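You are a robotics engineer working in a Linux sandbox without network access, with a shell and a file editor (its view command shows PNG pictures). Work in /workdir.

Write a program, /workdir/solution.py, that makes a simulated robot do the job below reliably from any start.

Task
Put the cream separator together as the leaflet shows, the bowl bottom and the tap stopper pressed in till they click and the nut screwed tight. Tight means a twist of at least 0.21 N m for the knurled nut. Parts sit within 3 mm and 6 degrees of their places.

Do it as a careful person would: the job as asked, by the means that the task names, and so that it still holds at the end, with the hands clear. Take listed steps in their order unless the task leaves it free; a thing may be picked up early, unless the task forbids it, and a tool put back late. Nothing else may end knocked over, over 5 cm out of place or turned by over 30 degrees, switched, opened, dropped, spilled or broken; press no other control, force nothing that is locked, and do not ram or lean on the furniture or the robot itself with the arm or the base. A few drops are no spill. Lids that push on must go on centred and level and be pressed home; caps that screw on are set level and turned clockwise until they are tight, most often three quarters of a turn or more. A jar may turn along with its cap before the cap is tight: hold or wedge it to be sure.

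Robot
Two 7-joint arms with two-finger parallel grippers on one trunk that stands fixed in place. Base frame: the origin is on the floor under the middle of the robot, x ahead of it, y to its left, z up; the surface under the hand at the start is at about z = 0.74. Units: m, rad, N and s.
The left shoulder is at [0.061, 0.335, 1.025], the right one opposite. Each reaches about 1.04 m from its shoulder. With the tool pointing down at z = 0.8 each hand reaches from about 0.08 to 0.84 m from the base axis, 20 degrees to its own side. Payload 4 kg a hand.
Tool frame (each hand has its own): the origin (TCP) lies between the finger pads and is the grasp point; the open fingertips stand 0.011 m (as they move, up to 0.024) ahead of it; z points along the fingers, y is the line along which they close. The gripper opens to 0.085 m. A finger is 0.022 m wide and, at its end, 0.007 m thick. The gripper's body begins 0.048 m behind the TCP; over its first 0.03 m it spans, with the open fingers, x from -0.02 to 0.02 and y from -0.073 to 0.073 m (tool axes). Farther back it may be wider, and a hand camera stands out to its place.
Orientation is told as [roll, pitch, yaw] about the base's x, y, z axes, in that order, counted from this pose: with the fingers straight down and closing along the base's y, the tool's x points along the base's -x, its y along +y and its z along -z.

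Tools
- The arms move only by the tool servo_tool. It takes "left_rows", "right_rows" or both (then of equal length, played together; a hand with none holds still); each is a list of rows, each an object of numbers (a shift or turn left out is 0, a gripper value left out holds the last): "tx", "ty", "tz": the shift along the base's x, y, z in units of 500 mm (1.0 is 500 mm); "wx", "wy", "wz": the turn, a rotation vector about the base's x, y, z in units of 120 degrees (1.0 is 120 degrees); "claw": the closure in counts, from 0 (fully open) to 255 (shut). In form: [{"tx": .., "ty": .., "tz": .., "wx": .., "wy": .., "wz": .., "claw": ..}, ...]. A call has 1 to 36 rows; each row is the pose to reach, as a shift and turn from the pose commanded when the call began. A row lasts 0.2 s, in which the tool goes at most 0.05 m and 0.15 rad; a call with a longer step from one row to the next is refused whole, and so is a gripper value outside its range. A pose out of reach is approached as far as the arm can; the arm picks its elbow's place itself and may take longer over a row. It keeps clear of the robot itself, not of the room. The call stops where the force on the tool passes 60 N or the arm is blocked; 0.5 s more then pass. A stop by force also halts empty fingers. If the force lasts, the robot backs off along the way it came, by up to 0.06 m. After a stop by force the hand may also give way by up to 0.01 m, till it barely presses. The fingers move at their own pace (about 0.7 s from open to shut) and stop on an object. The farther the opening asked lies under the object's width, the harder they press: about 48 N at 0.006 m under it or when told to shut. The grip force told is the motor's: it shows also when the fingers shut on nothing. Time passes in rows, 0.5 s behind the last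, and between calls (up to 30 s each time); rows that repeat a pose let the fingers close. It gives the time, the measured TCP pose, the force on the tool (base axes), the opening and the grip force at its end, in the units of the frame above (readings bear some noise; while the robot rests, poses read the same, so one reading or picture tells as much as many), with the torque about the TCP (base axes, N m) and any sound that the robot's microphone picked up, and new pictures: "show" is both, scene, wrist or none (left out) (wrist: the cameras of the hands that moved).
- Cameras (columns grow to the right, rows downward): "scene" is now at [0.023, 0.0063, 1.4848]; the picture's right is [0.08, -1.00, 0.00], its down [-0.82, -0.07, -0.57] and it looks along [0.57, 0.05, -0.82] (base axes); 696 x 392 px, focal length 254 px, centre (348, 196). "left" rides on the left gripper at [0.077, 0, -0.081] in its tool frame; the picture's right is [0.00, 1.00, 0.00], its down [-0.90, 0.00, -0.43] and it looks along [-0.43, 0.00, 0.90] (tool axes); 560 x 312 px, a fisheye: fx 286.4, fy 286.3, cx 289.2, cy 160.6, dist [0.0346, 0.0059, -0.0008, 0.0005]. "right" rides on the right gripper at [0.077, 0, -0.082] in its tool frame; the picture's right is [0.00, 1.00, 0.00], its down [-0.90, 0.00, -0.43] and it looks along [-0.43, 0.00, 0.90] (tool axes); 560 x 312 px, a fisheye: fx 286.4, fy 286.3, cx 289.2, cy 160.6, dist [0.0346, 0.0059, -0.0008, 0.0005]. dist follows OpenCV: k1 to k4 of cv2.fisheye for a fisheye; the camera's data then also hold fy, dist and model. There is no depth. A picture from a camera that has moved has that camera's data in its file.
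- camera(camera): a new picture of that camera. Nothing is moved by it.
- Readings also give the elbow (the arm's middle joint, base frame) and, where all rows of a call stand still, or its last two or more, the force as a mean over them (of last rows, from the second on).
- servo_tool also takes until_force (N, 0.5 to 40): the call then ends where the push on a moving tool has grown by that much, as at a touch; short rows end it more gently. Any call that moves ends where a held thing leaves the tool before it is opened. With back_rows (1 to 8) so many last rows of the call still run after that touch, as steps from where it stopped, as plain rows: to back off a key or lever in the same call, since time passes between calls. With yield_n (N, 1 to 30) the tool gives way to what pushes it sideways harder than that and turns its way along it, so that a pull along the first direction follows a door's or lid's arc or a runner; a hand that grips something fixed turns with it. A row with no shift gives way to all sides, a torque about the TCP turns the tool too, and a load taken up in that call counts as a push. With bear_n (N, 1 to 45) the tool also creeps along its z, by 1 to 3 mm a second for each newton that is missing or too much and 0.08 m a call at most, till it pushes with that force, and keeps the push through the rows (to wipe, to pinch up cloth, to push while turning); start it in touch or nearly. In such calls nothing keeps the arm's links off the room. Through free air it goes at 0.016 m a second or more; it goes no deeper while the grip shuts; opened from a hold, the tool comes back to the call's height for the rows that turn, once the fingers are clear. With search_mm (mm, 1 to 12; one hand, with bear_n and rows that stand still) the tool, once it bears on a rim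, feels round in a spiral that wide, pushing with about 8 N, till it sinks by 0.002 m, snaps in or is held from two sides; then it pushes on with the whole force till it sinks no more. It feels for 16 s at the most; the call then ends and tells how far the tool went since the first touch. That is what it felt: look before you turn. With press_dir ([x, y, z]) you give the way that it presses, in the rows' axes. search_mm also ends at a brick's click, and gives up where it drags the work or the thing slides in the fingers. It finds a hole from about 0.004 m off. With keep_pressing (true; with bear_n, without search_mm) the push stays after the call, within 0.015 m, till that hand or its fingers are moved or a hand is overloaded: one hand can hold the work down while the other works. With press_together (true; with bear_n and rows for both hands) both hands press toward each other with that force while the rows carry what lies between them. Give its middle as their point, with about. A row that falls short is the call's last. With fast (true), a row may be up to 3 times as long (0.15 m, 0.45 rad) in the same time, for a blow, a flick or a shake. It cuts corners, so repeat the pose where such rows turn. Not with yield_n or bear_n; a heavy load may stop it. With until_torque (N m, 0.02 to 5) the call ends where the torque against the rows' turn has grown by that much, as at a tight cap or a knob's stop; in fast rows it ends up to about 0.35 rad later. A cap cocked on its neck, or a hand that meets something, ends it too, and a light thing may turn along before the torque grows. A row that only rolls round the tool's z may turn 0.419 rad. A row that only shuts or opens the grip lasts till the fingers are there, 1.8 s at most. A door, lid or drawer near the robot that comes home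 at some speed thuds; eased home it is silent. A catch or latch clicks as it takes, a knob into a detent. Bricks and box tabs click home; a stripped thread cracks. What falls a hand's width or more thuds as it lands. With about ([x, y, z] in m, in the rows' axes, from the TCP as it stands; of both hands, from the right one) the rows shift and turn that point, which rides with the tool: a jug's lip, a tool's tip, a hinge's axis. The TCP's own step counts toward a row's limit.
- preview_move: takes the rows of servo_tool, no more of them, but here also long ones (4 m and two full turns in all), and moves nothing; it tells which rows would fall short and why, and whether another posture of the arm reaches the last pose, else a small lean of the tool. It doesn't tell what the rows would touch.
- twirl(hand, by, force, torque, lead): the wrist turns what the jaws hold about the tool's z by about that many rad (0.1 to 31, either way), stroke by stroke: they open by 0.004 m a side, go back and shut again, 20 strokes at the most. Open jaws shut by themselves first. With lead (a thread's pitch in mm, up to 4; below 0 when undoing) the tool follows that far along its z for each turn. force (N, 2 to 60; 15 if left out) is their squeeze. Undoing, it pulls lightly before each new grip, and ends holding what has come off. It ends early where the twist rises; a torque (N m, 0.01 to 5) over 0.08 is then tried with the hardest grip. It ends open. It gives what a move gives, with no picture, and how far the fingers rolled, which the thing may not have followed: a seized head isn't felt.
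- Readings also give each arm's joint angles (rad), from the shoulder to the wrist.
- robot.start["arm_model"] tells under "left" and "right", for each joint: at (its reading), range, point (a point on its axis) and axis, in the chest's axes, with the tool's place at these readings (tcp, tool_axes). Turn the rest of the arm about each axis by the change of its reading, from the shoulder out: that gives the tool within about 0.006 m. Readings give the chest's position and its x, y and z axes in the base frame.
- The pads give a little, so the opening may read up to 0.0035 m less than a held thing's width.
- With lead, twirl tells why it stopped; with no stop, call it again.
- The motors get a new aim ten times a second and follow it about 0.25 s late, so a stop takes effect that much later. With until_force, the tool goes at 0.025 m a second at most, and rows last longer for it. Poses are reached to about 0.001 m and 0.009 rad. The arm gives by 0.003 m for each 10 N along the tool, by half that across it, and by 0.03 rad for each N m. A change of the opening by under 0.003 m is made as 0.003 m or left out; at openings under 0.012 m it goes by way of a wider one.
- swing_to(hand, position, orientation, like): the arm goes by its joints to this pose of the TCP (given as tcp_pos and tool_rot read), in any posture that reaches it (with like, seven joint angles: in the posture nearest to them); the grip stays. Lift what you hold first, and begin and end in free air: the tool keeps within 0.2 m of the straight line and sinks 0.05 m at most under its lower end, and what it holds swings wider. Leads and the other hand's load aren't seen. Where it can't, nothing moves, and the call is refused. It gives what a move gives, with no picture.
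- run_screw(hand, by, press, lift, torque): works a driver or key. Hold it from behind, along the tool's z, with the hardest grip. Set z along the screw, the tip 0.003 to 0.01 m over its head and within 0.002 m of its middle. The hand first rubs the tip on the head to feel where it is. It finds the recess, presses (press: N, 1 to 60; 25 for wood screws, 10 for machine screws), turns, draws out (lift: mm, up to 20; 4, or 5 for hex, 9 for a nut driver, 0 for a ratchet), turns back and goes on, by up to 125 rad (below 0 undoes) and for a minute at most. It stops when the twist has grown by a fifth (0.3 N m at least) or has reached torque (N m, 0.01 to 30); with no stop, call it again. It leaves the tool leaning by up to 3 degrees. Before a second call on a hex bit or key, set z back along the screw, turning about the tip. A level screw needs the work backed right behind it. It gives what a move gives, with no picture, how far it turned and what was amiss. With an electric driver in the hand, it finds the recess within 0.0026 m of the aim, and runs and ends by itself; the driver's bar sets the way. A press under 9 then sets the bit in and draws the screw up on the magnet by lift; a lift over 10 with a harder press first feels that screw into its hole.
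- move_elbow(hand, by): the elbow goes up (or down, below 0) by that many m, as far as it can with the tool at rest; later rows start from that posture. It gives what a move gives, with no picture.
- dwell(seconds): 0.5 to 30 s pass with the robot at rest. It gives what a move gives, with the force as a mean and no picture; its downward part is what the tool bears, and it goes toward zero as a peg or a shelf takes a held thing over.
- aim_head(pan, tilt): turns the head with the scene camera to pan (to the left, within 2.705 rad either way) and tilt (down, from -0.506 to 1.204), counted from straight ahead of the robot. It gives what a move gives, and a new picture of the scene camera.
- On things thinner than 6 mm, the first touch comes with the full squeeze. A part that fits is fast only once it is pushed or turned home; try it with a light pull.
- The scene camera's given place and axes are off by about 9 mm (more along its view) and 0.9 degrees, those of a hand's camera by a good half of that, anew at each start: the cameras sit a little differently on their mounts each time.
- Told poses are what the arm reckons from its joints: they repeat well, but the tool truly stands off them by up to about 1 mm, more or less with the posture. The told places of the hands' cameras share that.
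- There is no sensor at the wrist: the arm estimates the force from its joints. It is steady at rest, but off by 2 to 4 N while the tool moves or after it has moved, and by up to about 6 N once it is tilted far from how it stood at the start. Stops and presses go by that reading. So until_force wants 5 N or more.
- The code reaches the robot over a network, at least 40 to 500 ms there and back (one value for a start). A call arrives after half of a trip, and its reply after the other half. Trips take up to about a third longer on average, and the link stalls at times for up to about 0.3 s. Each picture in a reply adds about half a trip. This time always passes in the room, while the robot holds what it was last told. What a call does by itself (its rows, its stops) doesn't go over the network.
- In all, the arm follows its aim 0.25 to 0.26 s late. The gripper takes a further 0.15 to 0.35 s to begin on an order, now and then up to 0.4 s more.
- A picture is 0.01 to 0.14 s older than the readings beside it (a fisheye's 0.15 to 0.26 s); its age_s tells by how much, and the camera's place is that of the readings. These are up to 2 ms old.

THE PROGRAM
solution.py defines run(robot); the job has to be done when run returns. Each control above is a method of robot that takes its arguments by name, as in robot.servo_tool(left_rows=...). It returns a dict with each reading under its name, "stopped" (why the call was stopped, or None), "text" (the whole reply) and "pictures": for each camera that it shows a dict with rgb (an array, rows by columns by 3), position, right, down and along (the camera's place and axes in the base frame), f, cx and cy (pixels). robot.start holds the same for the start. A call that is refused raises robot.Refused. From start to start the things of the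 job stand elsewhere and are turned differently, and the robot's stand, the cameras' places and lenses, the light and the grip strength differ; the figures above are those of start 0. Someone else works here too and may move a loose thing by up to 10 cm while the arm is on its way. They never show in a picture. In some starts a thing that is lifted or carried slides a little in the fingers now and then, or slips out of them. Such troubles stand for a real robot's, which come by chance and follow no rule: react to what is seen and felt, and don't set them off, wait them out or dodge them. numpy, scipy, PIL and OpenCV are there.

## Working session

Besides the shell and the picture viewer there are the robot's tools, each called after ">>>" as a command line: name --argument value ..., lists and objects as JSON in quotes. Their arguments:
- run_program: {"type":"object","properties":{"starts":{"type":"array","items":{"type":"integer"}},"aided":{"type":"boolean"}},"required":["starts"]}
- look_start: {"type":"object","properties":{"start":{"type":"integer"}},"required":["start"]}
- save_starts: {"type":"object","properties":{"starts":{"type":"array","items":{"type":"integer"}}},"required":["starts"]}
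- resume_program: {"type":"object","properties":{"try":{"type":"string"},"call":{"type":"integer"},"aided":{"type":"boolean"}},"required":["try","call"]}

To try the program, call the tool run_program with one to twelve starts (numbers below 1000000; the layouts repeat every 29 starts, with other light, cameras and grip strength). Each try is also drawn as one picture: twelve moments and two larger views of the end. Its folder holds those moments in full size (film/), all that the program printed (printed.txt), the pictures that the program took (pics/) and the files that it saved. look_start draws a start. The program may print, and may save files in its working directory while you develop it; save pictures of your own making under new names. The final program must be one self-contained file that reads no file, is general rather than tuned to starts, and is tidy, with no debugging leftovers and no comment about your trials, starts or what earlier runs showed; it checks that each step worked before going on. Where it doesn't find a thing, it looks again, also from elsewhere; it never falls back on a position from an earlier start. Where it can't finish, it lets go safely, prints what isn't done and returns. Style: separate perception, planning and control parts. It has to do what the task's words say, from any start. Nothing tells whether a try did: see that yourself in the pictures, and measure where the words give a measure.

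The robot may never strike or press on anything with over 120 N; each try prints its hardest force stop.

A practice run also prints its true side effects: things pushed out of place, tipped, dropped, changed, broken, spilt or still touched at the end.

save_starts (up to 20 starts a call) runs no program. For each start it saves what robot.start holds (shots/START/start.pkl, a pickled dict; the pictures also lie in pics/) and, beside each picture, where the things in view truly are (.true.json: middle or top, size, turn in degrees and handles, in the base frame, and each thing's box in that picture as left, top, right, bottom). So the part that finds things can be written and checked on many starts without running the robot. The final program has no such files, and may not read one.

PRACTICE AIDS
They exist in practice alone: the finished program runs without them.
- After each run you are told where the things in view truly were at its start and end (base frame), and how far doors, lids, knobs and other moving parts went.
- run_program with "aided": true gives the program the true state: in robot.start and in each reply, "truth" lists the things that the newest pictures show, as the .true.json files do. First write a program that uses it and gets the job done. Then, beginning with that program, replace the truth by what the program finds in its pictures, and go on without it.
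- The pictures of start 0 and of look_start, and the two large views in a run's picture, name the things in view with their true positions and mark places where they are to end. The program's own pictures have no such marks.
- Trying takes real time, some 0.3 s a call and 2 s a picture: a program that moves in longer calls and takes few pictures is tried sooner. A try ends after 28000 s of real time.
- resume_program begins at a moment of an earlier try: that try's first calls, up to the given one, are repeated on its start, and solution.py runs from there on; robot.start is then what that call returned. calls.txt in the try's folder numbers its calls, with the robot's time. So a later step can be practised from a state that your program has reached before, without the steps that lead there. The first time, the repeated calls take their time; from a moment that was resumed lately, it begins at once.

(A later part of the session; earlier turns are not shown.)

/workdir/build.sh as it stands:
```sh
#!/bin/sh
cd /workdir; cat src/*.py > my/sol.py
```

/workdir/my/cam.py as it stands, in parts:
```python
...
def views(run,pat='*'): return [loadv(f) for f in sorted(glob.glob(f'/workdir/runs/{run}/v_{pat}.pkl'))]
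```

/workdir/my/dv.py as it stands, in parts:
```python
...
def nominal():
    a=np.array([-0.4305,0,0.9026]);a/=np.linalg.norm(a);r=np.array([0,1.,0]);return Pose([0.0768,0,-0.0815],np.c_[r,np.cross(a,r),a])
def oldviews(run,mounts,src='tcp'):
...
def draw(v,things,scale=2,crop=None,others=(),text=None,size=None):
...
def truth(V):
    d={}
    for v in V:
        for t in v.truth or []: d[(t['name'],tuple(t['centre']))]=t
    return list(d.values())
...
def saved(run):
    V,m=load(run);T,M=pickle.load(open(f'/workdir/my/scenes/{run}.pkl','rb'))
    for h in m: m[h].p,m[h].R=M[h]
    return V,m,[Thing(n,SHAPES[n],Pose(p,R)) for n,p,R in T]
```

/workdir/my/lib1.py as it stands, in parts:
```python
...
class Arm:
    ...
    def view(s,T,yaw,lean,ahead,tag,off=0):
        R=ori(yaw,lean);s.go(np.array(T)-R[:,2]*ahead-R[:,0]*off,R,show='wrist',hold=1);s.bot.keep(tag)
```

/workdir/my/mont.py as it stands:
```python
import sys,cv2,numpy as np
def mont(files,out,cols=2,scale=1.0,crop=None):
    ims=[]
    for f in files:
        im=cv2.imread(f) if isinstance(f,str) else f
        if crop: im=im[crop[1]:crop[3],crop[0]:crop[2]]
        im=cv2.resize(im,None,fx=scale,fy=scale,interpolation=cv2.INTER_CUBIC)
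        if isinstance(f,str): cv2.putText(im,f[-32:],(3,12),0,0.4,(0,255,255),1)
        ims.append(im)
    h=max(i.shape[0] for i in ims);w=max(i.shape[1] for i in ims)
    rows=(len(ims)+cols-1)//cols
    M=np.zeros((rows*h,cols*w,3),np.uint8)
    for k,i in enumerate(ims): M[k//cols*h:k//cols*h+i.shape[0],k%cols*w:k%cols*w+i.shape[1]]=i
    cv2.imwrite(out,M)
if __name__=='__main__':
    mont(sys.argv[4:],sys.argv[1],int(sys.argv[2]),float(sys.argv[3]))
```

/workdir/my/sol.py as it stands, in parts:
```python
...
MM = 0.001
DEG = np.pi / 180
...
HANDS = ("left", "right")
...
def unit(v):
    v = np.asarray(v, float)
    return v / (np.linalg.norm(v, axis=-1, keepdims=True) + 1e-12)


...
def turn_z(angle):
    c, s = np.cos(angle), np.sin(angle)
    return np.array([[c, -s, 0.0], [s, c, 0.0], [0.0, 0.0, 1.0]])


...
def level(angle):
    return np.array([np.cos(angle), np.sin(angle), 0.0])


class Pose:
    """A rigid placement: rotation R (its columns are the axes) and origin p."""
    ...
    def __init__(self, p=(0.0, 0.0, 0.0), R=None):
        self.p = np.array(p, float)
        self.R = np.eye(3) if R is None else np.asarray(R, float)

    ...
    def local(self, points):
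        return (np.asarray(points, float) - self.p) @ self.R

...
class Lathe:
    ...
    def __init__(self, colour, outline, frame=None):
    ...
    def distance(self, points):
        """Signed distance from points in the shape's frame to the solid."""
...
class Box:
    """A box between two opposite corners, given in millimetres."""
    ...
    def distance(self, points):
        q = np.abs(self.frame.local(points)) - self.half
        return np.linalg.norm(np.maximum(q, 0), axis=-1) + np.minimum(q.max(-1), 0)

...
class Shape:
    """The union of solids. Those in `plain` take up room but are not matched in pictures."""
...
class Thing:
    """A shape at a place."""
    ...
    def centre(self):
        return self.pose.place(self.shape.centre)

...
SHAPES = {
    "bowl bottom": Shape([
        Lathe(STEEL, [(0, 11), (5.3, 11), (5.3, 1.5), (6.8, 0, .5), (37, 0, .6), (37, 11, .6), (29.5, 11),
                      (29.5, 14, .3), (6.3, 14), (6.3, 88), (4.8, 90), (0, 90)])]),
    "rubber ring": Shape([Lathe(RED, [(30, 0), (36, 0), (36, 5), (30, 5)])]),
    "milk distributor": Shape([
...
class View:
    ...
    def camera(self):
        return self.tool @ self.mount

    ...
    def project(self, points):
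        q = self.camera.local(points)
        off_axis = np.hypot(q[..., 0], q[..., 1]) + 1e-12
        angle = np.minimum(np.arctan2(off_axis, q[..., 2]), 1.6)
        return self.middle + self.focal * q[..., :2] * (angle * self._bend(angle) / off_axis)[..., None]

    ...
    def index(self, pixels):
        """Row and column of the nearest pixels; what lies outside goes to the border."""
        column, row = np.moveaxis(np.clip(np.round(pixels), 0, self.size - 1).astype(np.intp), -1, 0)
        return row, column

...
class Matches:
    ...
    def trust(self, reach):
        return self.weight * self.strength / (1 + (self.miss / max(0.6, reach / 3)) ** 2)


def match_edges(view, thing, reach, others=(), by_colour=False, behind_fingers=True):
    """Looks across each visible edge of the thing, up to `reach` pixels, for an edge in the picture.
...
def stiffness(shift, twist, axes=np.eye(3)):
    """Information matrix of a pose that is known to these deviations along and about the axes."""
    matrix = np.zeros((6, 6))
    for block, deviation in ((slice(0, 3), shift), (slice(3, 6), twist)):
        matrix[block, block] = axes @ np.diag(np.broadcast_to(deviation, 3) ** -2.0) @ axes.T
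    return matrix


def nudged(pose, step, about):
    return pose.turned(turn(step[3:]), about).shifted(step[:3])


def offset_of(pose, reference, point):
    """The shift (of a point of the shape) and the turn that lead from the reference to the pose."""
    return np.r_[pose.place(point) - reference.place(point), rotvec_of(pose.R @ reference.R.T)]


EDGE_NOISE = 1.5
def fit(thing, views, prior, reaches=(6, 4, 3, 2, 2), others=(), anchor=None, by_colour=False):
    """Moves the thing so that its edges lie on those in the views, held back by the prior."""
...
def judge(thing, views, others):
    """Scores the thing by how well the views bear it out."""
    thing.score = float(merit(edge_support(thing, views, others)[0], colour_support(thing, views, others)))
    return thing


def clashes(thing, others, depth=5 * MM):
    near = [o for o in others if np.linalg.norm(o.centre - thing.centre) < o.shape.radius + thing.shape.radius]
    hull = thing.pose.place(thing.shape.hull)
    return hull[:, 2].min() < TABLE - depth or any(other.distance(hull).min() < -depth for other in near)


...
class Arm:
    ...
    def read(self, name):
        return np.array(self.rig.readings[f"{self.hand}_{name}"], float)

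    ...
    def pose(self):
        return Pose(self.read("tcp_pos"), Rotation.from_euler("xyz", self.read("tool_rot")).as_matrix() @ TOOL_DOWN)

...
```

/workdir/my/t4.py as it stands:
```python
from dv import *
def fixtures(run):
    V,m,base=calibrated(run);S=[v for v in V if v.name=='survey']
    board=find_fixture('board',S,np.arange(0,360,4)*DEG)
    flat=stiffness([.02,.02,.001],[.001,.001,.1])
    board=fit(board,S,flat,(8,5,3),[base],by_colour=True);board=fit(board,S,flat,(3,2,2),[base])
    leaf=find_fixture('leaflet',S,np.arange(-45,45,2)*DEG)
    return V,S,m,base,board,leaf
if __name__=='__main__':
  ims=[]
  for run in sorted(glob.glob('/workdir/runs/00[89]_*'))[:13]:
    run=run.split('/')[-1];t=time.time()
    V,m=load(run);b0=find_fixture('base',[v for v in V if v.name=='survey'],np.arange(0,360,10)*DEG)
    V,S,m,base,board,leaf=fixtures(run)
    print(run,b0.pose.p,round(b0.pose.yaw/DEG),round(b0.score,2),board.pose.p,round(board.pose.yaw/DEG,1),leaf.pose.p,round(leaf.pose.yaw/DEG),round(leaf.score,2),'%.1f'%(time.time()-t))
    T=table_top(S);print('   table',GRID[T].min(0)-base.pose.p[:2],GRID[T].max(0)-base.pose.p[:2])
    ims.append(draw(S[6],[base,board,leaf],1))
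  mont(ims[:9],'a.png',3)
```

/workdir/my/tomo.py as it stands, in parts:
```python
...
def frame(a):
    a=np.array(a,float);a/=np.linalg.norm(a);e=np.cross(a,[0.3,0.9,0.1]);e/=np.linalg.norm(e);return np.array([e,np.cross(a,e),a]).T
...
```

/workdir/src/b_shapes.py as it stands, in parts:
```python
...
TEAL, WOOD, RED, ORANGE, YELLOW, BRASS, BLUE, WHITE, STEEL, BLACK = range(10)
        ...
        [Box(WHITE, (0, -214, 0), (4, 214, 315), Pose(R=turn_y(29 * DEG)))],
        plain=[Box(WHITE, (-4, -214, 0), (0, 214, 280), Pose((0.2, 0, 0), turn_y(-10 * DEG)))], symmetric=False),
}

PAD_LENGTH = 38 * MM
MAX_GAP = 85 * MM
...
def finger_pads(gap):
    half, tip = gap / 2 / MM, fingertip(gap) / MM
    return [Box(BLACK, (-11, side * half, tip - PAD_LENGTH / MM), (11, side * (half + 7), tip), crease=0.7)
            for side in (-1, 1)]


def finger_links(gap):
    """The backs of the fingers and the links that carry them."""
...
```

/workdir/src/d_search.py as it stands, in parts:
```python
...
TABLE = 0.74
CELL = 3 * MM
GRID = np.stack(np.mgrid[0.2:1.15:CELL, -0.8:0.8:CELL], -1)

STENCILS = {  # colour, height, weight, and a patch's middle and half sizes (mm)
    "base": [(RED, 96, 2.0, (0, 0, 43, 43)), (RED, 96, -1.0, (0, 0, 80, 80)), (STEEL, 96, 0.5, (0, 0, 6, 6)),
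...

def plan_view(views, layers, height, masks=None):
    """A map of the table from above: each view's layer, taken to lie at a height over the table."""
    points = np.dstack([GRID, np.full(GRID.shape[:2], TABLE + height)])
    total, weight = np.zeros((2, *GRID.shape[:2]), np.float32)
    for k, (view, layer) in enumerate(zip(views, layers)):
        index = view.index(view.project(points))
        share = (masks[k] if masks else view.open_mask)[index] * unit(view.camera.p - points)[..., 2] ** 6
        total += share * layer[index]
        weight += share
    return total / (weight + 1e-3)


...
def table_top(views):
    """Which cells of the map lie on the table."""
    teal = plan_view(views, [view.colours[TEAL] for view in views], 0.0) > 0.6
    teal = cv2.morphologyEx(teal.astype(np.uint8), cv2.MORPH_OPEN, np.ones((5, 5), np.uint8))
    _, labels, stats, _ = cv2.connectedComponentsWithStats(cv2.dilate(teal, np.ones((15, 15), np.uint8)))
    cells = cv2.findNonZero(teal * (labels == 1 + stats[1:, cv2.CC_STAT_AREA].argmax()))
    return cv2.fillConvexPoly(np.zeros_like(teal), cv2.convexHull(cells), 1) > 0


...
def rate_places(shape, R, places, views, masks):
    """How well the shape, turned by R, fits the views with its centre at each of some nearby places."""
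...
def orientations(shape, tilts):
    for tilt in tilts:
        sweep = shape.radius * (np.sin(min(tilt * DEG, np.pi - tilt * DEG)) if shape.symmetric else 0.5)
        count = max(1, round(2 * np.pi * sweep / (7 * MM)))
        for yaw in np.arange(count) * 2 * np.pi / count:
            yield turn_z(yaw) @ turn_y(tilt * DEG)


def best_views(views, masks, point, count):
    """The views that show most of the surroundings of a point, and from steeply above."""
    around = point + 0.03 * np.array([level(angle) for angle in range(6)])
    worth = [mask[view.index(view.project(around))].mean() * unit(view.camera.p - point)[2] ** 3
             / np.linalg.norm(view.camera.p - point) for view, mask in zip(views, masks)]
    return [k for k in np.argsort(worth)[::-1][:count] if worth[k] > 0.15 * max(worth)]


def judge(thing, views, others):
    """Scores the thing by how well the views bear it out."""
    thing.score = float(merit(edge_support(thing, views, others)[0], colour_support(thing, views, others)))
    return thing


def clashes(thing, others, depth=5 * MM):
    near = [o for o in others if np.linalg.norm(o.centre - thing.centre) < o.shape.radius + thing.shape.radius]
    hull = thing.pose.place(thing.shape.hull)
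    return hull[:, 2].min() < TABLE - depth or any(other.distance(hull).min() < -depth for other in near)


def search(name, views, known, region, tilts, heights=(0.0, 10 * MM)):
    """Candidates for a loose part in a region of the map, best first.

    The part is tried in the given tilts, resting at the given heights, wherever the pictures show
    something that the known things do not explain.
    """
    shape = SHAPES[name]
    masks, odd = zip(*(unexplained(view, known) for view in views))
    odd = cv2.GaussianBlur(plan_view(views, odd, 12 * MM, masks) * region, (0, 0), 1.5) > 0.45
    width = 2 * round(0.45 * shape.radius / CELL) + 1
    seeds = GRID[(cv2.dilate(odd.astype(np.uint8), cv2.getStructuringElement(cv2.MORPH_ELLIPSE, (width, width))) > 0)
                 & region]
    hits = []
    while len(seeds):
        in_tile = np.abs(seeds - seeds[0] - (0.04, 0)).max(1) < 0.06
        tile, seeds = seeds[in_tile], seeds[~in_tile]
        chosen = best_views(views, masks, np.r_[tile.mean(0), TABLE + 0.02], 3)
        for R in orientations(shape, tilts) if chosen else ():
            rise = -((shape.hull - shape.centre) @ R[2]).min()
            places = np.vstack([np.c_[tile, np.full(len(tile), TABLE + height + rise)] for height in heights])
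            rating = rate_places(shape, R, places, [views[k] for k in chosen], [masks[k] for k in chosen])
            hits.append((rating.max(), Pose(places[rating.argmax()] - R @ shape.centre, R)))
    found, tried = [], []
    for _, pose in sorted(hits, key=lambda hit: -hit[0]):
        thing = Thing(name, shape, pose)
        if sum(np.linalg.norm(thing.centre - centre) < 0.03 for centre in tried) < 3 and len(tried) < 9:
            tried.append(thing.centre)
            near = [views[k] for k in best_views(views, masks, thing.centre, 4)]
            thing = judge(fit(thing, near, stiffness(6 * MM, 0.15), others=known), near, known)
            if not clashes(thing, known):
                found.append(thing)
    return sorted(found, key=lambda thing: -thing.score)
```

View /workdir/my/a.png

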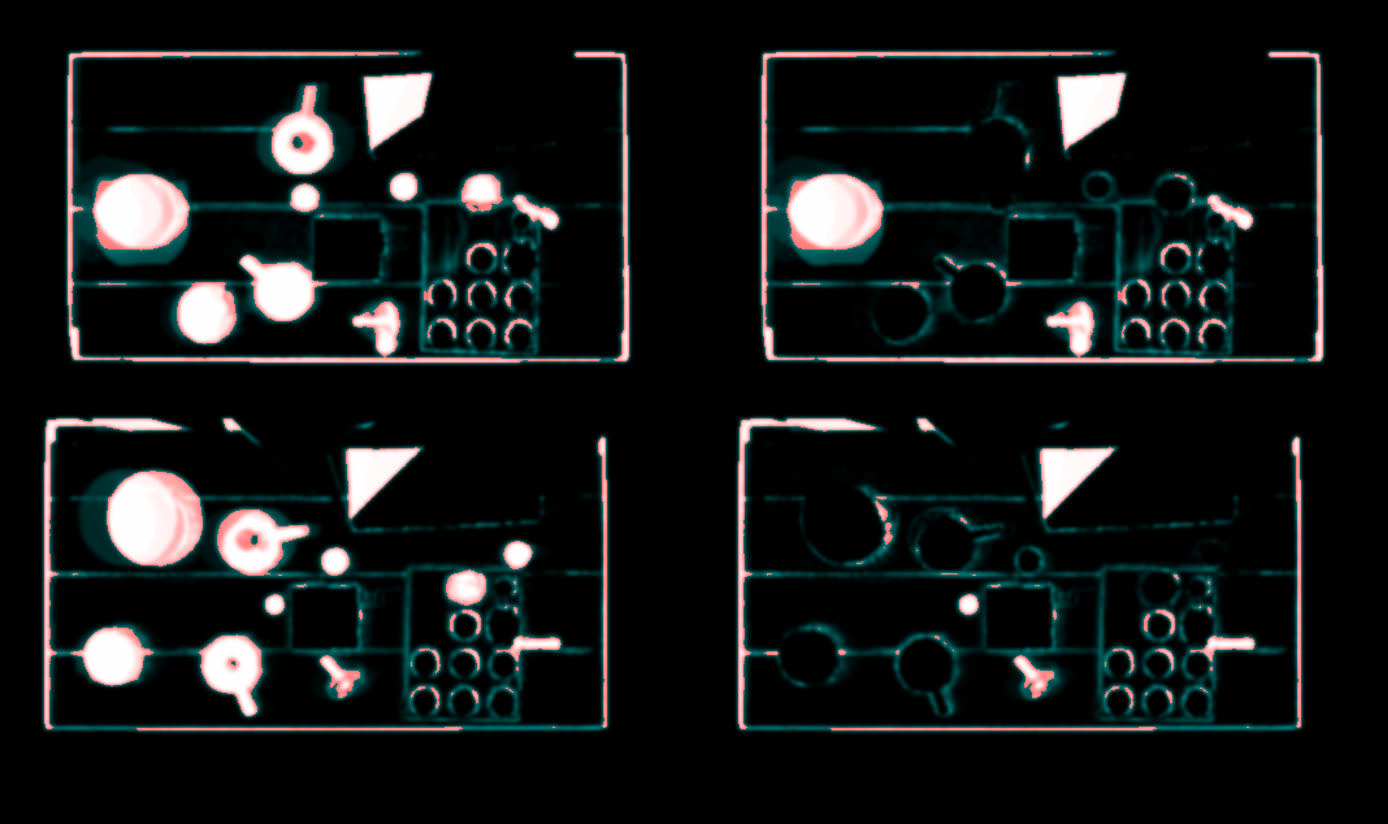

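```bash
cd /workdir; python - <<'E'
p='src/b_shapes.py';s=open(p).read()
old=s[s.index('        plain=[Box(WHITE, (-4, -214'):s.index('PAD_LENGTH =')]
s=s.replace(old,'''        plain=[Box(WHITE, (x, -214, 0), (200, 214, 1.7 * x)) for x in (20, 50, 90, 150)], symmetric=False),
}

''')
open(p,'w').write(s)
p='src/d_search.py';s=open(p).read()
s=s.replace('''def plan_view(views, layers, height, masks=None):''','''def plan_view(views, layers, height, masks=None, unseen=0.0):''')
s=s.replace("    return total / (weight + 1e-3)","    return (total + 1e-3 * unseen) / (weight + 1e-3)")
s=s.replace('''    return cv2.fillConvexPoly(np.zeros_like(teal), cv2.convexHull(cells), 1) > 0''','''    return cv2.erode(cv2.fillConvexPoly(np.zeros_like(teal), cv2.convexHull(cells), 1), None, iterations=5) > 0''')
old=s[s.index("    odd = cv2.GaussianBlur(plan_view(views, odd"):s.index("    found, tried = [], []")]
new='''    clutter = cv2.GaussianBlur(plan_view(views, odd, 12 * MM, masks, unseen=0.4), (0, 0), 1)
    clutter = np.pad(cv2.morphologyEx(clutter, cv2.MORPH_OPEN, None), MARGIN)
    reach = np.ones((2 * round(0.6 * shape.radius / CELL) + 1,) * 2, np.uint8)
    near = cv2.dilate((clutter > 0.6).astype(np.uint8), reach)[MARGIN:-MARGIN, MARGIN:-MARGIN]
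    cells, hits = np.argwhere((near > 0) & region), []
    for R in orientations(shape, tilts) if len(cells) else ():
        footprint = np.unique(np.round((shape.skin - shape.centre) @ R[:2].T * 0.9 / CELL).astype(int), axis=0)
        spots = cells[:, None] + footprint[::len(footprint) // 60 + 1] + MARGIN
        cover = clutter[spots[..., 0], spots[..., 1]].mean(1)
        seeds = GRID[tuple(cells[cover > 0.6].T)]
        rise = -((shape.hull - shape.centre) @ R[2]).min()
        while len(seeds):
            in_tile = np.abs(seeds - seeds[0] - (0.04, 0)).max(1) < 0.06
            tile, seeds = seeds[in_tile], seeds[~in_tile]
            places = np.vstack([np.c_[tile, np.full(len(tile), TABLE + height + rise)] for height in heights])
            chosen = best_views(views, masks, places.mean(0), shape.radius, 3)
            rating = rate_places(shape, R, places, [views[k] for k in chosen], [masks[k] for k in chosen])
            hits.append((rating.max(), Pose(places[rating.argmax()] - R @ shape.centre, R)))
'''
s=s.replace(old,new)
s=s.replace("GRID = np.stack(np.mgrid[0.2:1.15:CELL, -0.8:0.8:CELL], -1)\n","GRID = np.stack(np.mgrid[0.2:1.15:CELL, -0.8:0.8:CELL], -1)\nMARGIN = 40\n")
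old=s[s.index("def best_views"):s.index("def judge")]
new='''def best_views(views, masks, point, radius, count):
    """The views that show most of the surroundings of a point, and from steeply above."""
    around = point + 0.7 * radius * np.array([level(angle) for angle in range(6)])
    worth = [mask[view.index(view.project(around))].mean() * unit(view.camera.p - point)[2] ** 3
             / np.linalg.norm(view.camera.p - point) for view, mask in zip(views, masks)]
    return [k for k in np.argsort(worth)[::-1][:count] if worth[k] > 0.15 * max(worth)]


'''
s=s.replace(old,new)
s=s.replace("best_views(views, masks, thing.centre, 4)","best_views(views, masks, thing.centre, shape.radius, 4)")
open(p,'w').write(s)
E
./build.sh; cd my; OMP_NUM_THREADS=1 python t6.py 13
```

```text
008_start14 0.71 0.66 0.67 0.65 0.65 0.64 0.71 0.62
 | k tank 0.68/0.20 e3 t1 2s | hamber 0.70/0.37 e3 t2 2s |  spout 0.77/0.68 e1 t1 8s |  spout 0.76/0.67 e11 t1 5s | l hood 0.64/0.12 e3 t1 2s | ibutor 0.68/0.17 e2 t1 2s |  float 0.61/0.30 e3 t5 1s | topper 0.71/0.39 e-1 t79 7s | bottom 0.58/0.26 e2 t111 12s | ed nut 0.85/0.10 e1 t1 1s
009_start0 0.73 0.65 0.68 0.69 0.66 0.69 0.72 0.70
 | k tank 0.22/0.18 e380 t0 2s | hamber 0.69/0.29 e3 t2 2s |  spout 0.24/0.23 e403 t3 14s |  spout 0.77/0.70 e9 t1 9s | l hood 0.62/0.27 e3 t11 3s | ibutor 0.68/0.22 e1 t1 4s |  float 0.59/0.15 e2 t3 2s | topper 0.82/0.47 e-1 t95 18s | bottom 0.60/0.38 e3 t112 25s | ed nut 0.61/0.13 e-1 t2 1s
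009_start1 0.59 0.56 0.77 0.53 0.59 0.78 0.73 0.75
 | k tank 0.61/0.19 e7 t2 2s | hamber 0.39/0.20 e278 t0 2s |  spout 0.28/0.28 e280 t2 9s |  spout NONE | l hood 0.62/0.24 e2 t1 3s | ibutor 0.43/0.32 e8 t18 3s |  float 0.56/0.17 e3 t3 2s | topper 0.80/0.41 e-1 t95 16s | bottom 0.53/0.37 e3 t111 18s | ed nut 0.56/0.35 e-1 t2 1s
009_start10 0.61 0.63 0.62 0.62 0.57 0.58 0.70 0.58
 | k tank 0.58/0.21 e1 t1 2s | hamber 0.39/0.25 e549 t4 1s |  spout NONE |  spout 0.73/0.61 e12 t1 7s | l hood 0.66/0.34 e2 t1 2s | ibutor 0.65/0.26 e2 t0 3s |  float 0.55/0.21 e2 t2 1s | topper 0.77/0.67 e-1 t96 14s | bottom 0.58/0.39 e2 t111 19s | ed nut 0.67/0.11 e-1 t4 1s
009_start11 0.72 0.70 0.69 0.71 0.63 0.68 0.72 0.68
 | k tank 0.70/0.19 e2 t1 2s | hamber 0.74/0.46 e2 t2 1s |  spout 0.87/0.74 e2 t0 8s |  spout 0.80/0.70 e11 t1 6s | l hood 0.64/0.15 e3 t1 2s | ibutor 0.74/0.25 e2 t0 2s |  float 0.65/0.18 e3 t5 1s | topper 0.84/0.38 e-1 t86 6s | bottom 0.46/0.24 e1 t118 14s | ed nut 0.83/0.08 e-1 t3 1s
009_start2 0.74 0.71 0.73 0.74 0.72 0.71 0.75 0.70
 | k tank 0.66/0.25 e2 t1 2s | hamber 0.73/0.39 e3 t3 2s |  spout 0.82/0.75 e2 t0 10s |  spout 0.79/0.70 e9 t1 7s | l hood 0.64/0.21 e2 t0 2s | ibutor 0.75/0.31 e2 t0 3s |  float 0.60/0.20 e2 t1 1s | topper 0.87/0.30 e-1 t78 8s | bottom 0.66/0.30 e1 t118 14s | ed nut 0.79/0.25 e-1 t5 1s
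009_start3 0.70 0.69 0.71 0.67 0.68 0.69 0.72 0.65
 | k tank 0.62/0.17 e1 t1 2s | hamber 0.74/0.41 e1 t2 2s |  spout 0.78/0.71 e2 t0 7s |  spout 0.81/0.69 e10 t1 5s | l hood 0.62/0.22 e2 t9 2s | ibutor 0.66/0.24 e2 t1 2s |  float 0.62/0.13 e2 t1 1s | topper 0.80/0.24 e-1 t86 6s | bottom 0.61/0.23 e1 t111 12s | ed nut 0.80/0.07 e-1 t1 1s
009_start5 0.67 0.64 0.73 0.66 0.54 0.70 0.75 0.68
 | k tank 0.62/0.21 e0 t0 2s | hamber 0.69/0.41 e1 t2 1s |  spout 0.83/0.75 e1 t0 10s |  spout 0.76/0.68 e11 t2 7s | l hood 0.64/0.20 e1 t11 2s | ibutor 0.73/0.17 e1 t0 2s |  float 0.67/0.23 e1 t4 1s | topper 0.85/0.28 e-1 t78 7s | bottom 0.51/0.19 e2 t110 13s | ed nut 0.76/0.00 e-1 t2 1s
009_start4 0.78 0.65 0.77 0.70 0.59 0.70 0.79 0.72
 | k tank 0.57/0.18 e2 t1 2s | hamber 0.74/0.40 e2 t1 2s |  spout 0.80/0.74 e4 t0 11s |  spout 0.73/0.64 e9 t2 8s | l hood 0.71/0.30 e3 t0 2s | ibutor 0.77/0.29 e4 t0 3s |  float 0.64/0.15 e2 t3 1s | topper 0.76/0.42 e-1 t90 8s | bottom 0.65/0.38 e2 t109 13s | ed nut 0.83/0.18 e-1 t1 1s
009_start7 0.71 0.58 0.64 0.69 0.60 0.59 0.72 0.59
 | k tank 0.62/0.18 e1 t0 2s | hamber 0.68/0.42 e2 t3 1s |  spout 0.82/0.74 e2 t0 8s |  spout 0.76/0.72 e9 t1 5s | l hood 0.57/0.19 e1 t13 2s | ibutor 0.76/0.32 e2 t0 2s |  float 0.57/0.14 e2 t2 1s | topper 0.77/0.33 e-1 t87 6s | bottom 0.55/0.25 e2 t119 13s | ed nut 0.80/0.00 e-1 t0 1s
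009_start6 0.61 0.52 0.63 0.57 0.48 0.62 0.65 0.53
 | k tank 0.50/0.18 e2 t1 2s | hamber 0.37/0.25 e405 t1 1s |  spout 0.28/0.27 e453 t3 8s |  spout 0.63/0.60 e10 t3 6s | l hood 0.57/0.22 e2 t1 2s | ibutor 0.61/0.25 e2 t15 2s |  float 0.52/0.15 e2 t5 1s | topper 0.74/0.37 e-1 t87 8s | bottom 0.49/0.36 e1 t111 14s | ed nut 0.68/0.11 e-1 t5 1s
009_start9 0.63 0.56 0.58 0.58 0.46 0.55 0.65 0.55
 | k tank 0.63/0.16 e2 t1 2s | hamber 0.64/0.37 e2 t3 1s |  spout 0.76/0.71 e1 t0 9s |  spout 0.70/0.62 e11 t2 6s | l hood 0.57/0.17 e2 t0 2s | ibutor 0.67/0.22 e2 t17 2s |  float 0.57/0.20 e3 t3 1s | topper 0.86/0.26 e-1 t86 6s | bottom 0.52/0.21 e2 t117 14s | ed nut 0.81/0.00 e-1 t2 1s
009_start8 0.67 0.66 0.63 0.64 0.61 0.64 0.73 0.63
 | k tank 0.57/0.23 e3 t1 2s | hamber 0.40/0.23 e494 t2 1s |  spout NONE |  spout 0.71/0.62 e8 t1 7s | l hood 0.63/0.33 e2 t1 3s | ibutor 0.65/0.26 e2 t0 3s |  float 0.65/0.23 e3 t2 1s | topper 0.84/0.45 e-1 t85 14s | bottom 0.66/0.43 e2 t117 19s | ed nut 0.68/0.10 e-1 t2 1s
```

```bash
cd /workdir/my; cat > t7.py <<'E'
from dv import *
ims=[]
for run,nm in [('009_start0','milk tank'),('009_start1','float chamber'),('009_start10','float chamber'),('009_start8','float chamber')]:
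    V,m,K=saved(run);S=[v for v in V if v.name=='survey'];tr=[t for t in truth(V) if t['name']==nm][0]
    t=Thing(nm,SHAPES[nm],Pose([*tr['centre'][:2],0.74]))
    masks=[v.open_mask for v in S];ks=best_views(S,masks,t.centre,t.shape.radius,4);near=[S[k] for k in ks]
    f=judge(fit(t,near,stiffness(.006,.15)),near,[]);print(run,ks,f.score,f.pose.p-t.pose.p,f.pose.tilt/DEG,clashes(f,K[:11]),rate_places(t.shape,np.eye(3),t.centre[None],near[:3],[v.open_mask for v in near[:3]]))
    ims+=[draw(v,[t],1,crop=(t.centre,0.12),size=300) for v in (near*2)[:4]]
mont(ims,'a.png',4)
E
python t7.py
```

```text
009_start0 [np.int64(1), np.int64(0), np.int64(2), np.int64(3)] 0.6922839414527727 [-0.001 -0.001 -0.005] 0.28196173261281765 True [0.66]
009_start1 [np.int64(0), np.int64(3), np.int64(1), np.int64(7)] 0.6108417024747167 [-0.001  0.004 -0.005] 0.28648672033915923 True [0.481]
009_start10 [np.int64(0), np.int64(3), np.int64(7)] 0.6133348273773489 [-0.001  0.001 -0.004] 2.6325998122200334 True [0.654]
009_start8 [np.int64(0), np.int64(3)] 0.6589954565010903 [-0.001 -0.002 -0.004] 2.1211581203016134 True [0.612]
```

View /workdir/my/a.png

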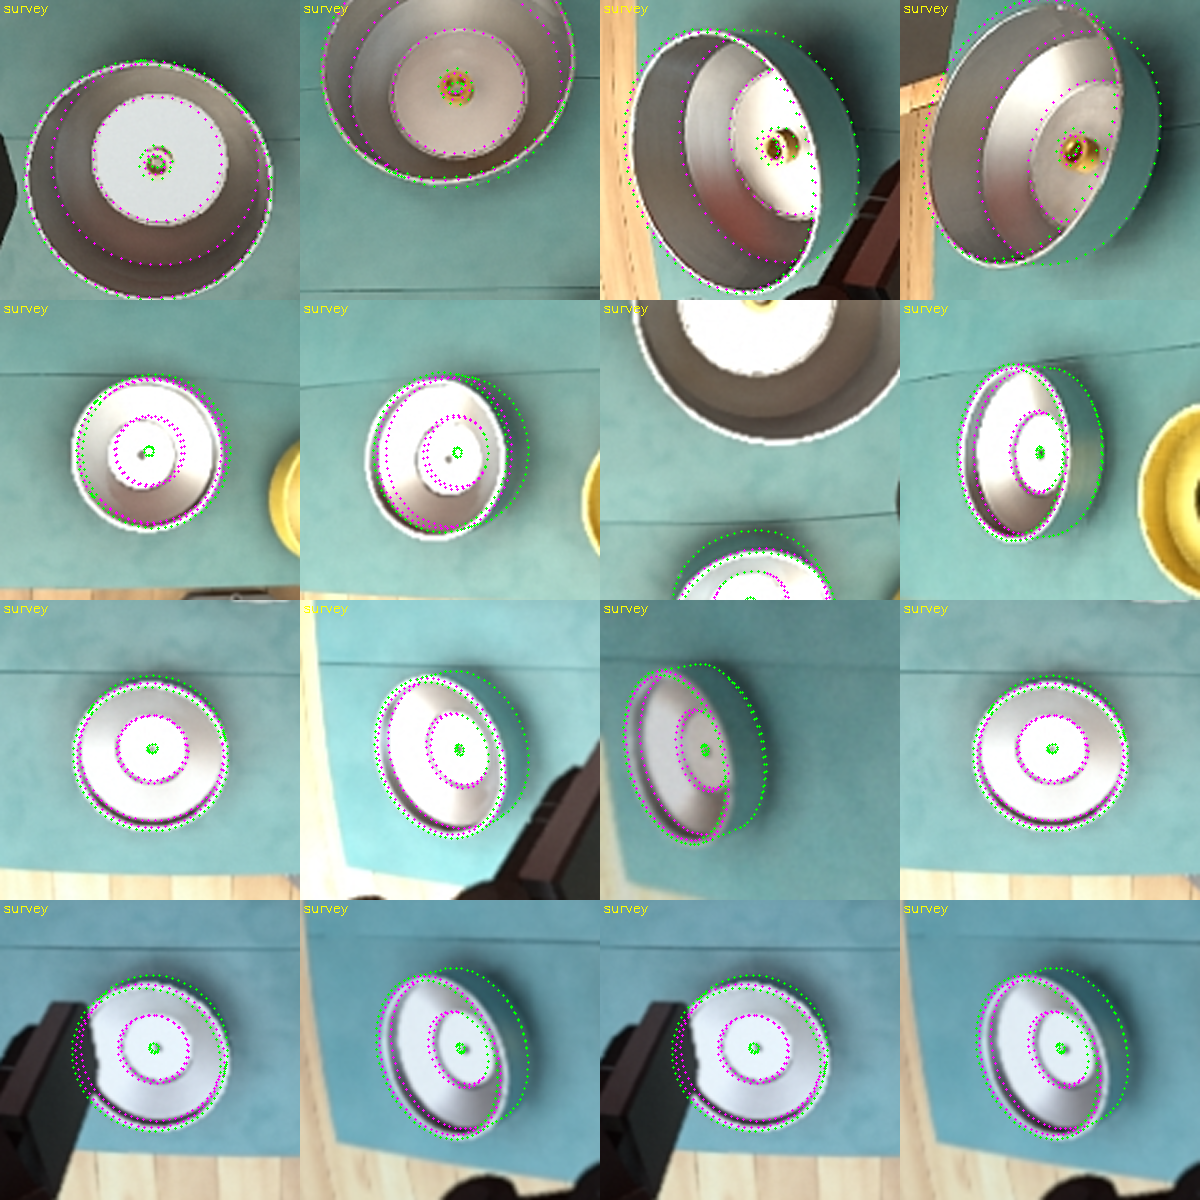

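```bash
cd /workdir; sed -i 's/def clashes(thing, others, depth=5 \* MM)/def clashes(thing, others, depth=9 * MM)/' src/d_search.py; ./build.sh; cd my; OMP_NUM_THREADS=1 python t6.py 13 > t6.log; grep -c . t6.log; grep -o '[a-z ]* 0\.[0-4][0-9]/[^|]*\|[a-z]* NONE' t6.log
cat > refine.py <<'E'
"""joint refinement of shapes, mounts and poses over many runs"""
from dv import *
import copy
def solid_rows(solid,pl,sl):
    """pl: local points, sl: slope in shape frame. returns (mask, rows)"""
    q=solid.frame.local(pl);s=sl@solid.frame.R
    on=np.abs(solid.distance(pl))<5e-5
    if isinstance(solid,Box):
        rows=np.zeros((len(q),6))
        for k in range(3):
            rows[:,k]=s[:,k]*(np.abs(q[:,k]+solid.half[k])<1e-5);rows[:,3+k]=s[:,k]*(np.abs(q[:,k]-solid.half[k])<1e-5)
        return rows*on[:,None]
    n=len(solid.start);r=np.hypot(q[:,0],q[:,1]);sr=(s[:,0]*q[:,0]+s[:,1]*q[:,1])/(r+1e-9);sz=s[:,2]
    d=np.stack([r,q[:,2]],1)[:,None]-solid.start;t=np.clip((d*solid.step).sum(2)/solid.length**2,0,1)
    k=np.linalg.norm(d-t[...,None]*solid.step,axis=2).argmin(1);i=np.arange(len(q));t=t[i,k]
    rows=np.zeros((len(q),n,2));rows[i,k]+=(1-t)[:,None]*np.c_[sr,sz];rows[i,(k+1)%n]+=t[:,None]*np.c_[sr,sz]
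    return rows.reshape(len(q),-1)*on[:,None]
def npar(s): return 6 if isinstance(s,Box) else 2*len(s.start)
def apply(solid,d):
    if isinstance(solid,Box):
        lo,hi=-solid.half+d[:3],solid.half+d[3:];solid.half=(hi-lo)/2;solid.frame=solid.frame@Pose((lo+hi)/2)
    else:
        o=(solid.start+d.reshape(-1,2)*np.c_[solid.start[:,0]>0,np.ones(len(solid.start))])/MM
        solid.__init__(solid.colour,np.c_[o,solid.crease],solid.frame)
def main(runs,iters,extra=(),free_fingers=True):
    data=[(r,*saved(r)) for r in runs]+list(extra)
    shapes={n:s for n,s in SHAPES.items() if n!='leaflet'}
    for g in (0.085,0.03): shapes[g]=Shape(finger_pads(g),plain=finger_links(g));shapes[g].spacing=1.5*MM
    N=0;pi={}
    for n,s in shapes.items():
        for j,so in enumerate(s.seen): pi[n,j]=np.arange(N,N+npar(so));N+=npar(so)
    NP=N;total=np.zeros(NP);mi={};ti={};anch={}
    for r,V,m,K in data:
        for h in m: mi[r,h]=np.arange(N,N+6);N+=6
        K[:]=[t for t in K if t.name!='leaflet']
        for t in K:
            ti[t]=np.arange(N,N+6);N+=6
            if t.name=='base': t.pose=Pose([round((t.pose.p[0]-0.025)/0.05)*0.05+0.025,round(t.pose.p[1]/0.05)*0.05,0.74],turn_z(-np.pi/2));anch[t]=(t.pose,stiffness([.0005,.0005,1e-5],1e-5))
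            elif t.pose.tilt<7*DEG:
                z=min([0.74,0.75] if t.name not in('cone disc','necked disc','rubber ring') else [0.76 if t.name=='rubber ring' else 0.7615],key=lambda z:abs(z-t.pose.p[2]))
                t.pose=Pose([*t.pose.p[:2],z],turn_z(t.pose.yaw));anch[t]=(t.pose,stiffness([.01,.01,1e-4],[1e-4,1e-4,.3]))
            else: anch[t]=(t.pose,stiffness(.01,.2))
    for it,reach in enumerate(iters):
        A=np.zeros((N,N));b=np.zeros(N);sup={}
        def add(idx,rows,M,sc=1):
            tr=sc*M.trust(reach)/EDGE_NOISE**2;A[np.ix_(idx,idx)]+=rows.T@(rows*tr[:,None]);b[idx]+=rows.T@(tr*M.miss)
        def srows(key,t,M):
            pl=t.pose.local(M.points);sl=M.slope@t.pose.R
            return [pi[key,j] for j in range(len(t.shape.seen))],[solid_rows(so,pl,sl) for so in t.shape.seen]
        for r,V,m,K in data:
            for v in V:
                mr=lambda M:-M.rows(v.camera.p)@np.kron(np.eye(2),v.tool.R)
                for t in K:
                    u=v.project(t.centre)
                    if t.name!='board' and not(-40<u[0]<600 and -40<u[1]<350): continue
                    M=match_edges(v,t,reach,[o for o in K if o is not t and o.name!='board'])
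                    if len(M.miss)<8: continue
                    s=(M.weight*M.strength*np.exp(-(M.miss/1.5)**2)).sum()/(M.weight.sum()+1e-9);sup.setdefault(t.name,[]).append(s)
                    if s<0.25 and it>1: continue
                    ii,rr=srows(t.name,t,M);add(np.concatenate([mi[r,v.hand],ti[t]]+ii),np.hstack([mr(M),M.rows(t.centre)]+rr),M)
                g=min((0.085,0.03),key=lambda g:abs(g-v.gap))
                if abs(g-v.gap)<0.001:
                    f=Thing('f',shapes[g],v.tool);M=match_edges(v,f,reach,behind_fingers=False);ii,rr=srows(g,f,M)
                    add(np.concatenate([mi[r,v.hand]]+ii),np.hstack([mr(M)]+rr),M,0.1)
        A[np.arange(NP),np.arange(NP)]+=1/(0.7*MM)**2 if it>0 else 1e14;b[:NP]-=total/(0.7*MM)**2*0.2
        for k,i in mi.items(): A[np.ix_(i,i)]+=stiffness(.02,.05)
        for t,i in ti.items(): A[np.ix_(i,i)]+=anch[t][1];b[i]-=anch[t][1]@offset_of(t.pose,anch[t][0],t.shape.centre)
        d=np.linalg.solve(A,b);total+=d[:NP]
        for (n,j),i in pi.items(): apply(shapes[n].seen[j],d[i])
        for r,V,m,K in data:
            for h in m: p=nudged(m[h],d[mi[r,h]],m[h].p);m[h].p,m[h].R=p.p,p.R
            for t in K: t.pose=nudged(t.pose,d[ti[t]],t.centre)
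        print(it,' '.join(f'{n[-5:]} {np.mean(s):.2f}' for n,s in sup.items()),flush=True)
    sd=np.sqrt(np.diag(np.linalg.inv(A)))
    for (n,j),i in pi.items():
        so=shapes[n].seen[j]
        if isinstance(so,Box): print(n,'box',((so.frame.p-so.half)/MM).round(1),((so.frame.p+so.half)/MM).round(1),(sd[i]/MM).round(2))
        else: print(n,' '.join('(%.1f%s,%.1f%s)'%(a/MM,'?'*int(s[0]>.4*MM),c/MM,'?'*int(s[1]>.4*MM)) for (a,c),s in zip(so.start,sd[i].reshape(-1,2))))
    for r,V,m,K in data:
        if r[:3]!='005':
            print(r,(K[0].pose.p*1000).round(1),end='; ')
            pickle.dump(([(t.name,t.pose.p,t.pose.R) for t in K],{h:(m[h].p,m[h].R) for h in m}),open(f'/workdir/my/scenes/{r}_ref.pkl','wb'))
    return data,shapes
def closeups():
    m={h:nominal() for h in HANDS};V=oldviews('005_start0',m)
    _,m0,K=saved('009_start0')
    for h in m: m[h].p,m[h].R=m0[h].p.copy(),m0[h].R.copy()
    return ('005_start0',V,m,K)
if __name__=='__main__':
    runs=[r.split('/')[-1] for r in sorted(glob.glob('/workdir/runs/00[89]_*'))]
    main(runs,(6,4,3,2,2,2,2),[closeups()])
E
time python refine.py
```

```text
26
 bottom 0.46/0.24 e1 t118 12s 
 bottom 0.49/0.29 e1 t111 13s 
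0 base 0.42 board 0.50  disc 0.54 amber 0.49 spout 0.51 float 0.44 ottom 0.41 d nut 0.59  tank 0.41 spout 0.58  disc 0.60  ring 0.48  hood 0.42 butor 0.53 opper 0.63
1 base 0.48 board 0.64  disc 0.64 amber 0.61 spout 0.63 float 0.54 ottom 0.52 d nut 0.75  tank 0.48 spout 0.70  disc 0.72  ring 0.60  hood 0.50 butor 0.64 opper 0.76
2 base 0.60 board 0.73  disc 0.69 amber 0.70 spout 0.74 float 0.68 ottom 0.58 d nut 0.81  tank 0.62 spout 0.77  disc 0.77  ring 0.67  hood 0.61 butor 0.70 opper 0.82
3 base 0.64 board 0.77  disc 0.72 amber 0.74 spout 0.78 float 0.71 ottom 0.60 d nut 0.83  tank 0.66 spout 0.80  disc 0.79  ring 0.70  hood 0.64 butor 0.72 opper 0.84
4 base 0.65 board 0.78  disc 0.74 amber 0.75 spout 0.79 float 0.71 ottom 0.61 d nut 0.84  tank 0.66 spout 0.81  disc 0.80  ring 0.71  hood 0.65 butor 0.73 opper 0.84
5 base 0.66 board 0.79  disc 0.74 amber 0.76 spout 0.79 float 0.72 ottom 0.61 d nut 0.84  tank 0.66 spout 0.82  disc 0.80  ring 0.71  hood 0.66 butor 0.73 opper 0.84
6 base 0.66 board 0.79  disc 0.75 amber 0.76 spout 0.79 float 0.72 ottom 0.61 d nut 0.84  tank 0.66 spout 0.83  disc 0.80  ring 0.71  hood 0.66 butor 0.73 opper 0.85
bowl bottom (0.0?,11.0?) (5.2?,11.0?) (6.4,1.9?) (7.3,0.2) (36.9,0.3) (36.7,10.6) (29.3?,11.1?) (30.4,13.0) (5.5,14.0?) (5.8,88.5?) (4.5,90.0) (0.0?,90.0?)
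rubber ring (30.7,-0.4) (36.2,0.2) (35.8,5.6) (30.6,6.2)
milk distributor (7.4,1.7?) (9.3?,-0.0?) (27.0,1.2) (26.8?,1.2?) (14.0,17.0) (10.6,15.7?) (9.7,48.4) (7.1,49.9)
cone disc (11.1,15.9) (13.6?,14.9?) (27.9,0.4) (27.9,1.9) (14.6,16.5) (10.9,16.8)
necked disc (10.1,16.8) (13.8?,14.7?) (28.2?,1.7?) (27.9,1.2) (14.3,15.7) (14.4,28.2) (10.9,28.7)
bowl hood (9.1,57.8) (16.0?,57.0?) (17.1?,49.1?) (32.2?,33.2?) (32.2?,-0.1?) (35.8,-0.4) (36.0,30.7) (19.4,48.1) (19.6,61.4) (7.0,61.4)
knurled nut (9.3,-2.1?) (15.5,-0.5) (16.2,13.0) (6.9,13.1)
skim milk spout (27.7,63.8) (50.9?,35.9?) (50.5,-0.6) (54.2?,1.9?) (54.0?,6.0?) (58.5,6.4) (58.8,67.8) (54.8,66.9) (56.9?,37.3?) (27.6,67.0)
skim milk spout (0.0?,-0.0?) (7.9,-1.5) (8.2,71.1) (0.0?,70.2?)
cream spout (23.6,20.4) (51.0?,8.0?) (51.9?,1.4?) (53.5,1.0) (54.0?,6.0?) (58.2,6.0) (58.7,35.6) (54.9,34.5) (55.0?,9.9?) (22.4,23.2)
cream spout (0.0?,-0.0?) (8.1,-1.3) (8.0,60.5) (0.0?,60.0?)
float chamber (4.6?,6.0?) (51.0?,7.0?) (50.2?,-0.6) (53.1?,1.4?) (54.0?,6.0?) (57.6,5.7) (58.8,39.7) (56.7,36.9) (55.4,25.9) (28.5,14.4) (27.2,10.7) (3.3,11.0)
milk float (0.0?,-0.0?) (21.9?,0.0?) (23.4,0.9) (25.0,10.5) (22.4,14.2) (6.9,15.3?) (5.9,24.0) (0.0?,25.0?)
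milk tank (0.0?,4.0?) (52.0?,4.3?) (50.1?,-0.1) (53.3?,2.1?) (54.3?,6.0?) (55.6,4.5) (83.4,39.4) (87.4,92.8) (86.3,92.5) (83.1,39.1) (57.3,8.2) (0.0?,9.1?)
milk tank (6.9,9.1?) (12.4,10.7?) (12.6,25.3?) (7.7,27.0) (6.8,24.1?)
tap stopper (0.0?,0.4?) (4.4?,1.5?) (5.8,3.1?) (6.0,85.8) (0.0?,87.0?)
tap stopper (0.0?,86.7?) (12.5,89.0) (11.9,103.9) (0.0?,104.0?)
base (0.0?,10.0?) (57.8,11.7) (46.2,29.6?) (45.8?,64.8?) (60.4,79.0) (61.0,97.7) (55.2,95.7) (55.0,89.7) (0.0?,88.0?)
base box [-74.3 -68.8   2.4] [74.  69.2  9. ] [0.07 0.07 0.17 0.09 0.08 0.19]
board box [-171.6 -129.1    1. ] [171.9 129.3   9.9] [0.49 0.49 0.15 0.49 0.49 0.11]
0.085 box [-12.1 -48.1 -27.2] [ 12.1 -43.1  12. ] [0.31 0.18 0.2  0.23 0.16 0.32]
0.085 box [-11.   42.9 -26.5] [11.1 49.3 11. ] [0.32 0.15 0.21 0.24 0.18 0.33]
0.03 box [-11.2 -21.7 -13.4] [ 10.6 -15.   23.7] [0.43 0.15 0.35 0.35 0.08 0.52]
0.03 box [-10.5  15.3 -13.9] [11.  21.9 23.3] [0.45 0.07 0.38 0.37 0.14 0.53]
008_start14 [675.2  50.7 740. ]; 009_start0 [574.6   0.2 740. ]; 009_start1 [675.  -50.1 740. ]; 009_start10 [524.7 -50.2 740. ]; 009_start11 [574.6  49.6 740. ]; 009_start2 [524.9 100.  740. ]; 009_start3 [674.6   0.3 740. ]; 009_start4 [624.6  -0.3 740. ]; 009_start5 [524.9 -50.1 740. ]; 009_start6 [575.2 -50.4 740. ]; 009_start7 [575.1  -0.3 740. ]; 009_start8 [524.8  48.7 740. ]; 009_start9 [574.8  49.7 740. ]; 
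real	1m27.873s
user	1m27.529s
sys	0m0.856s
```

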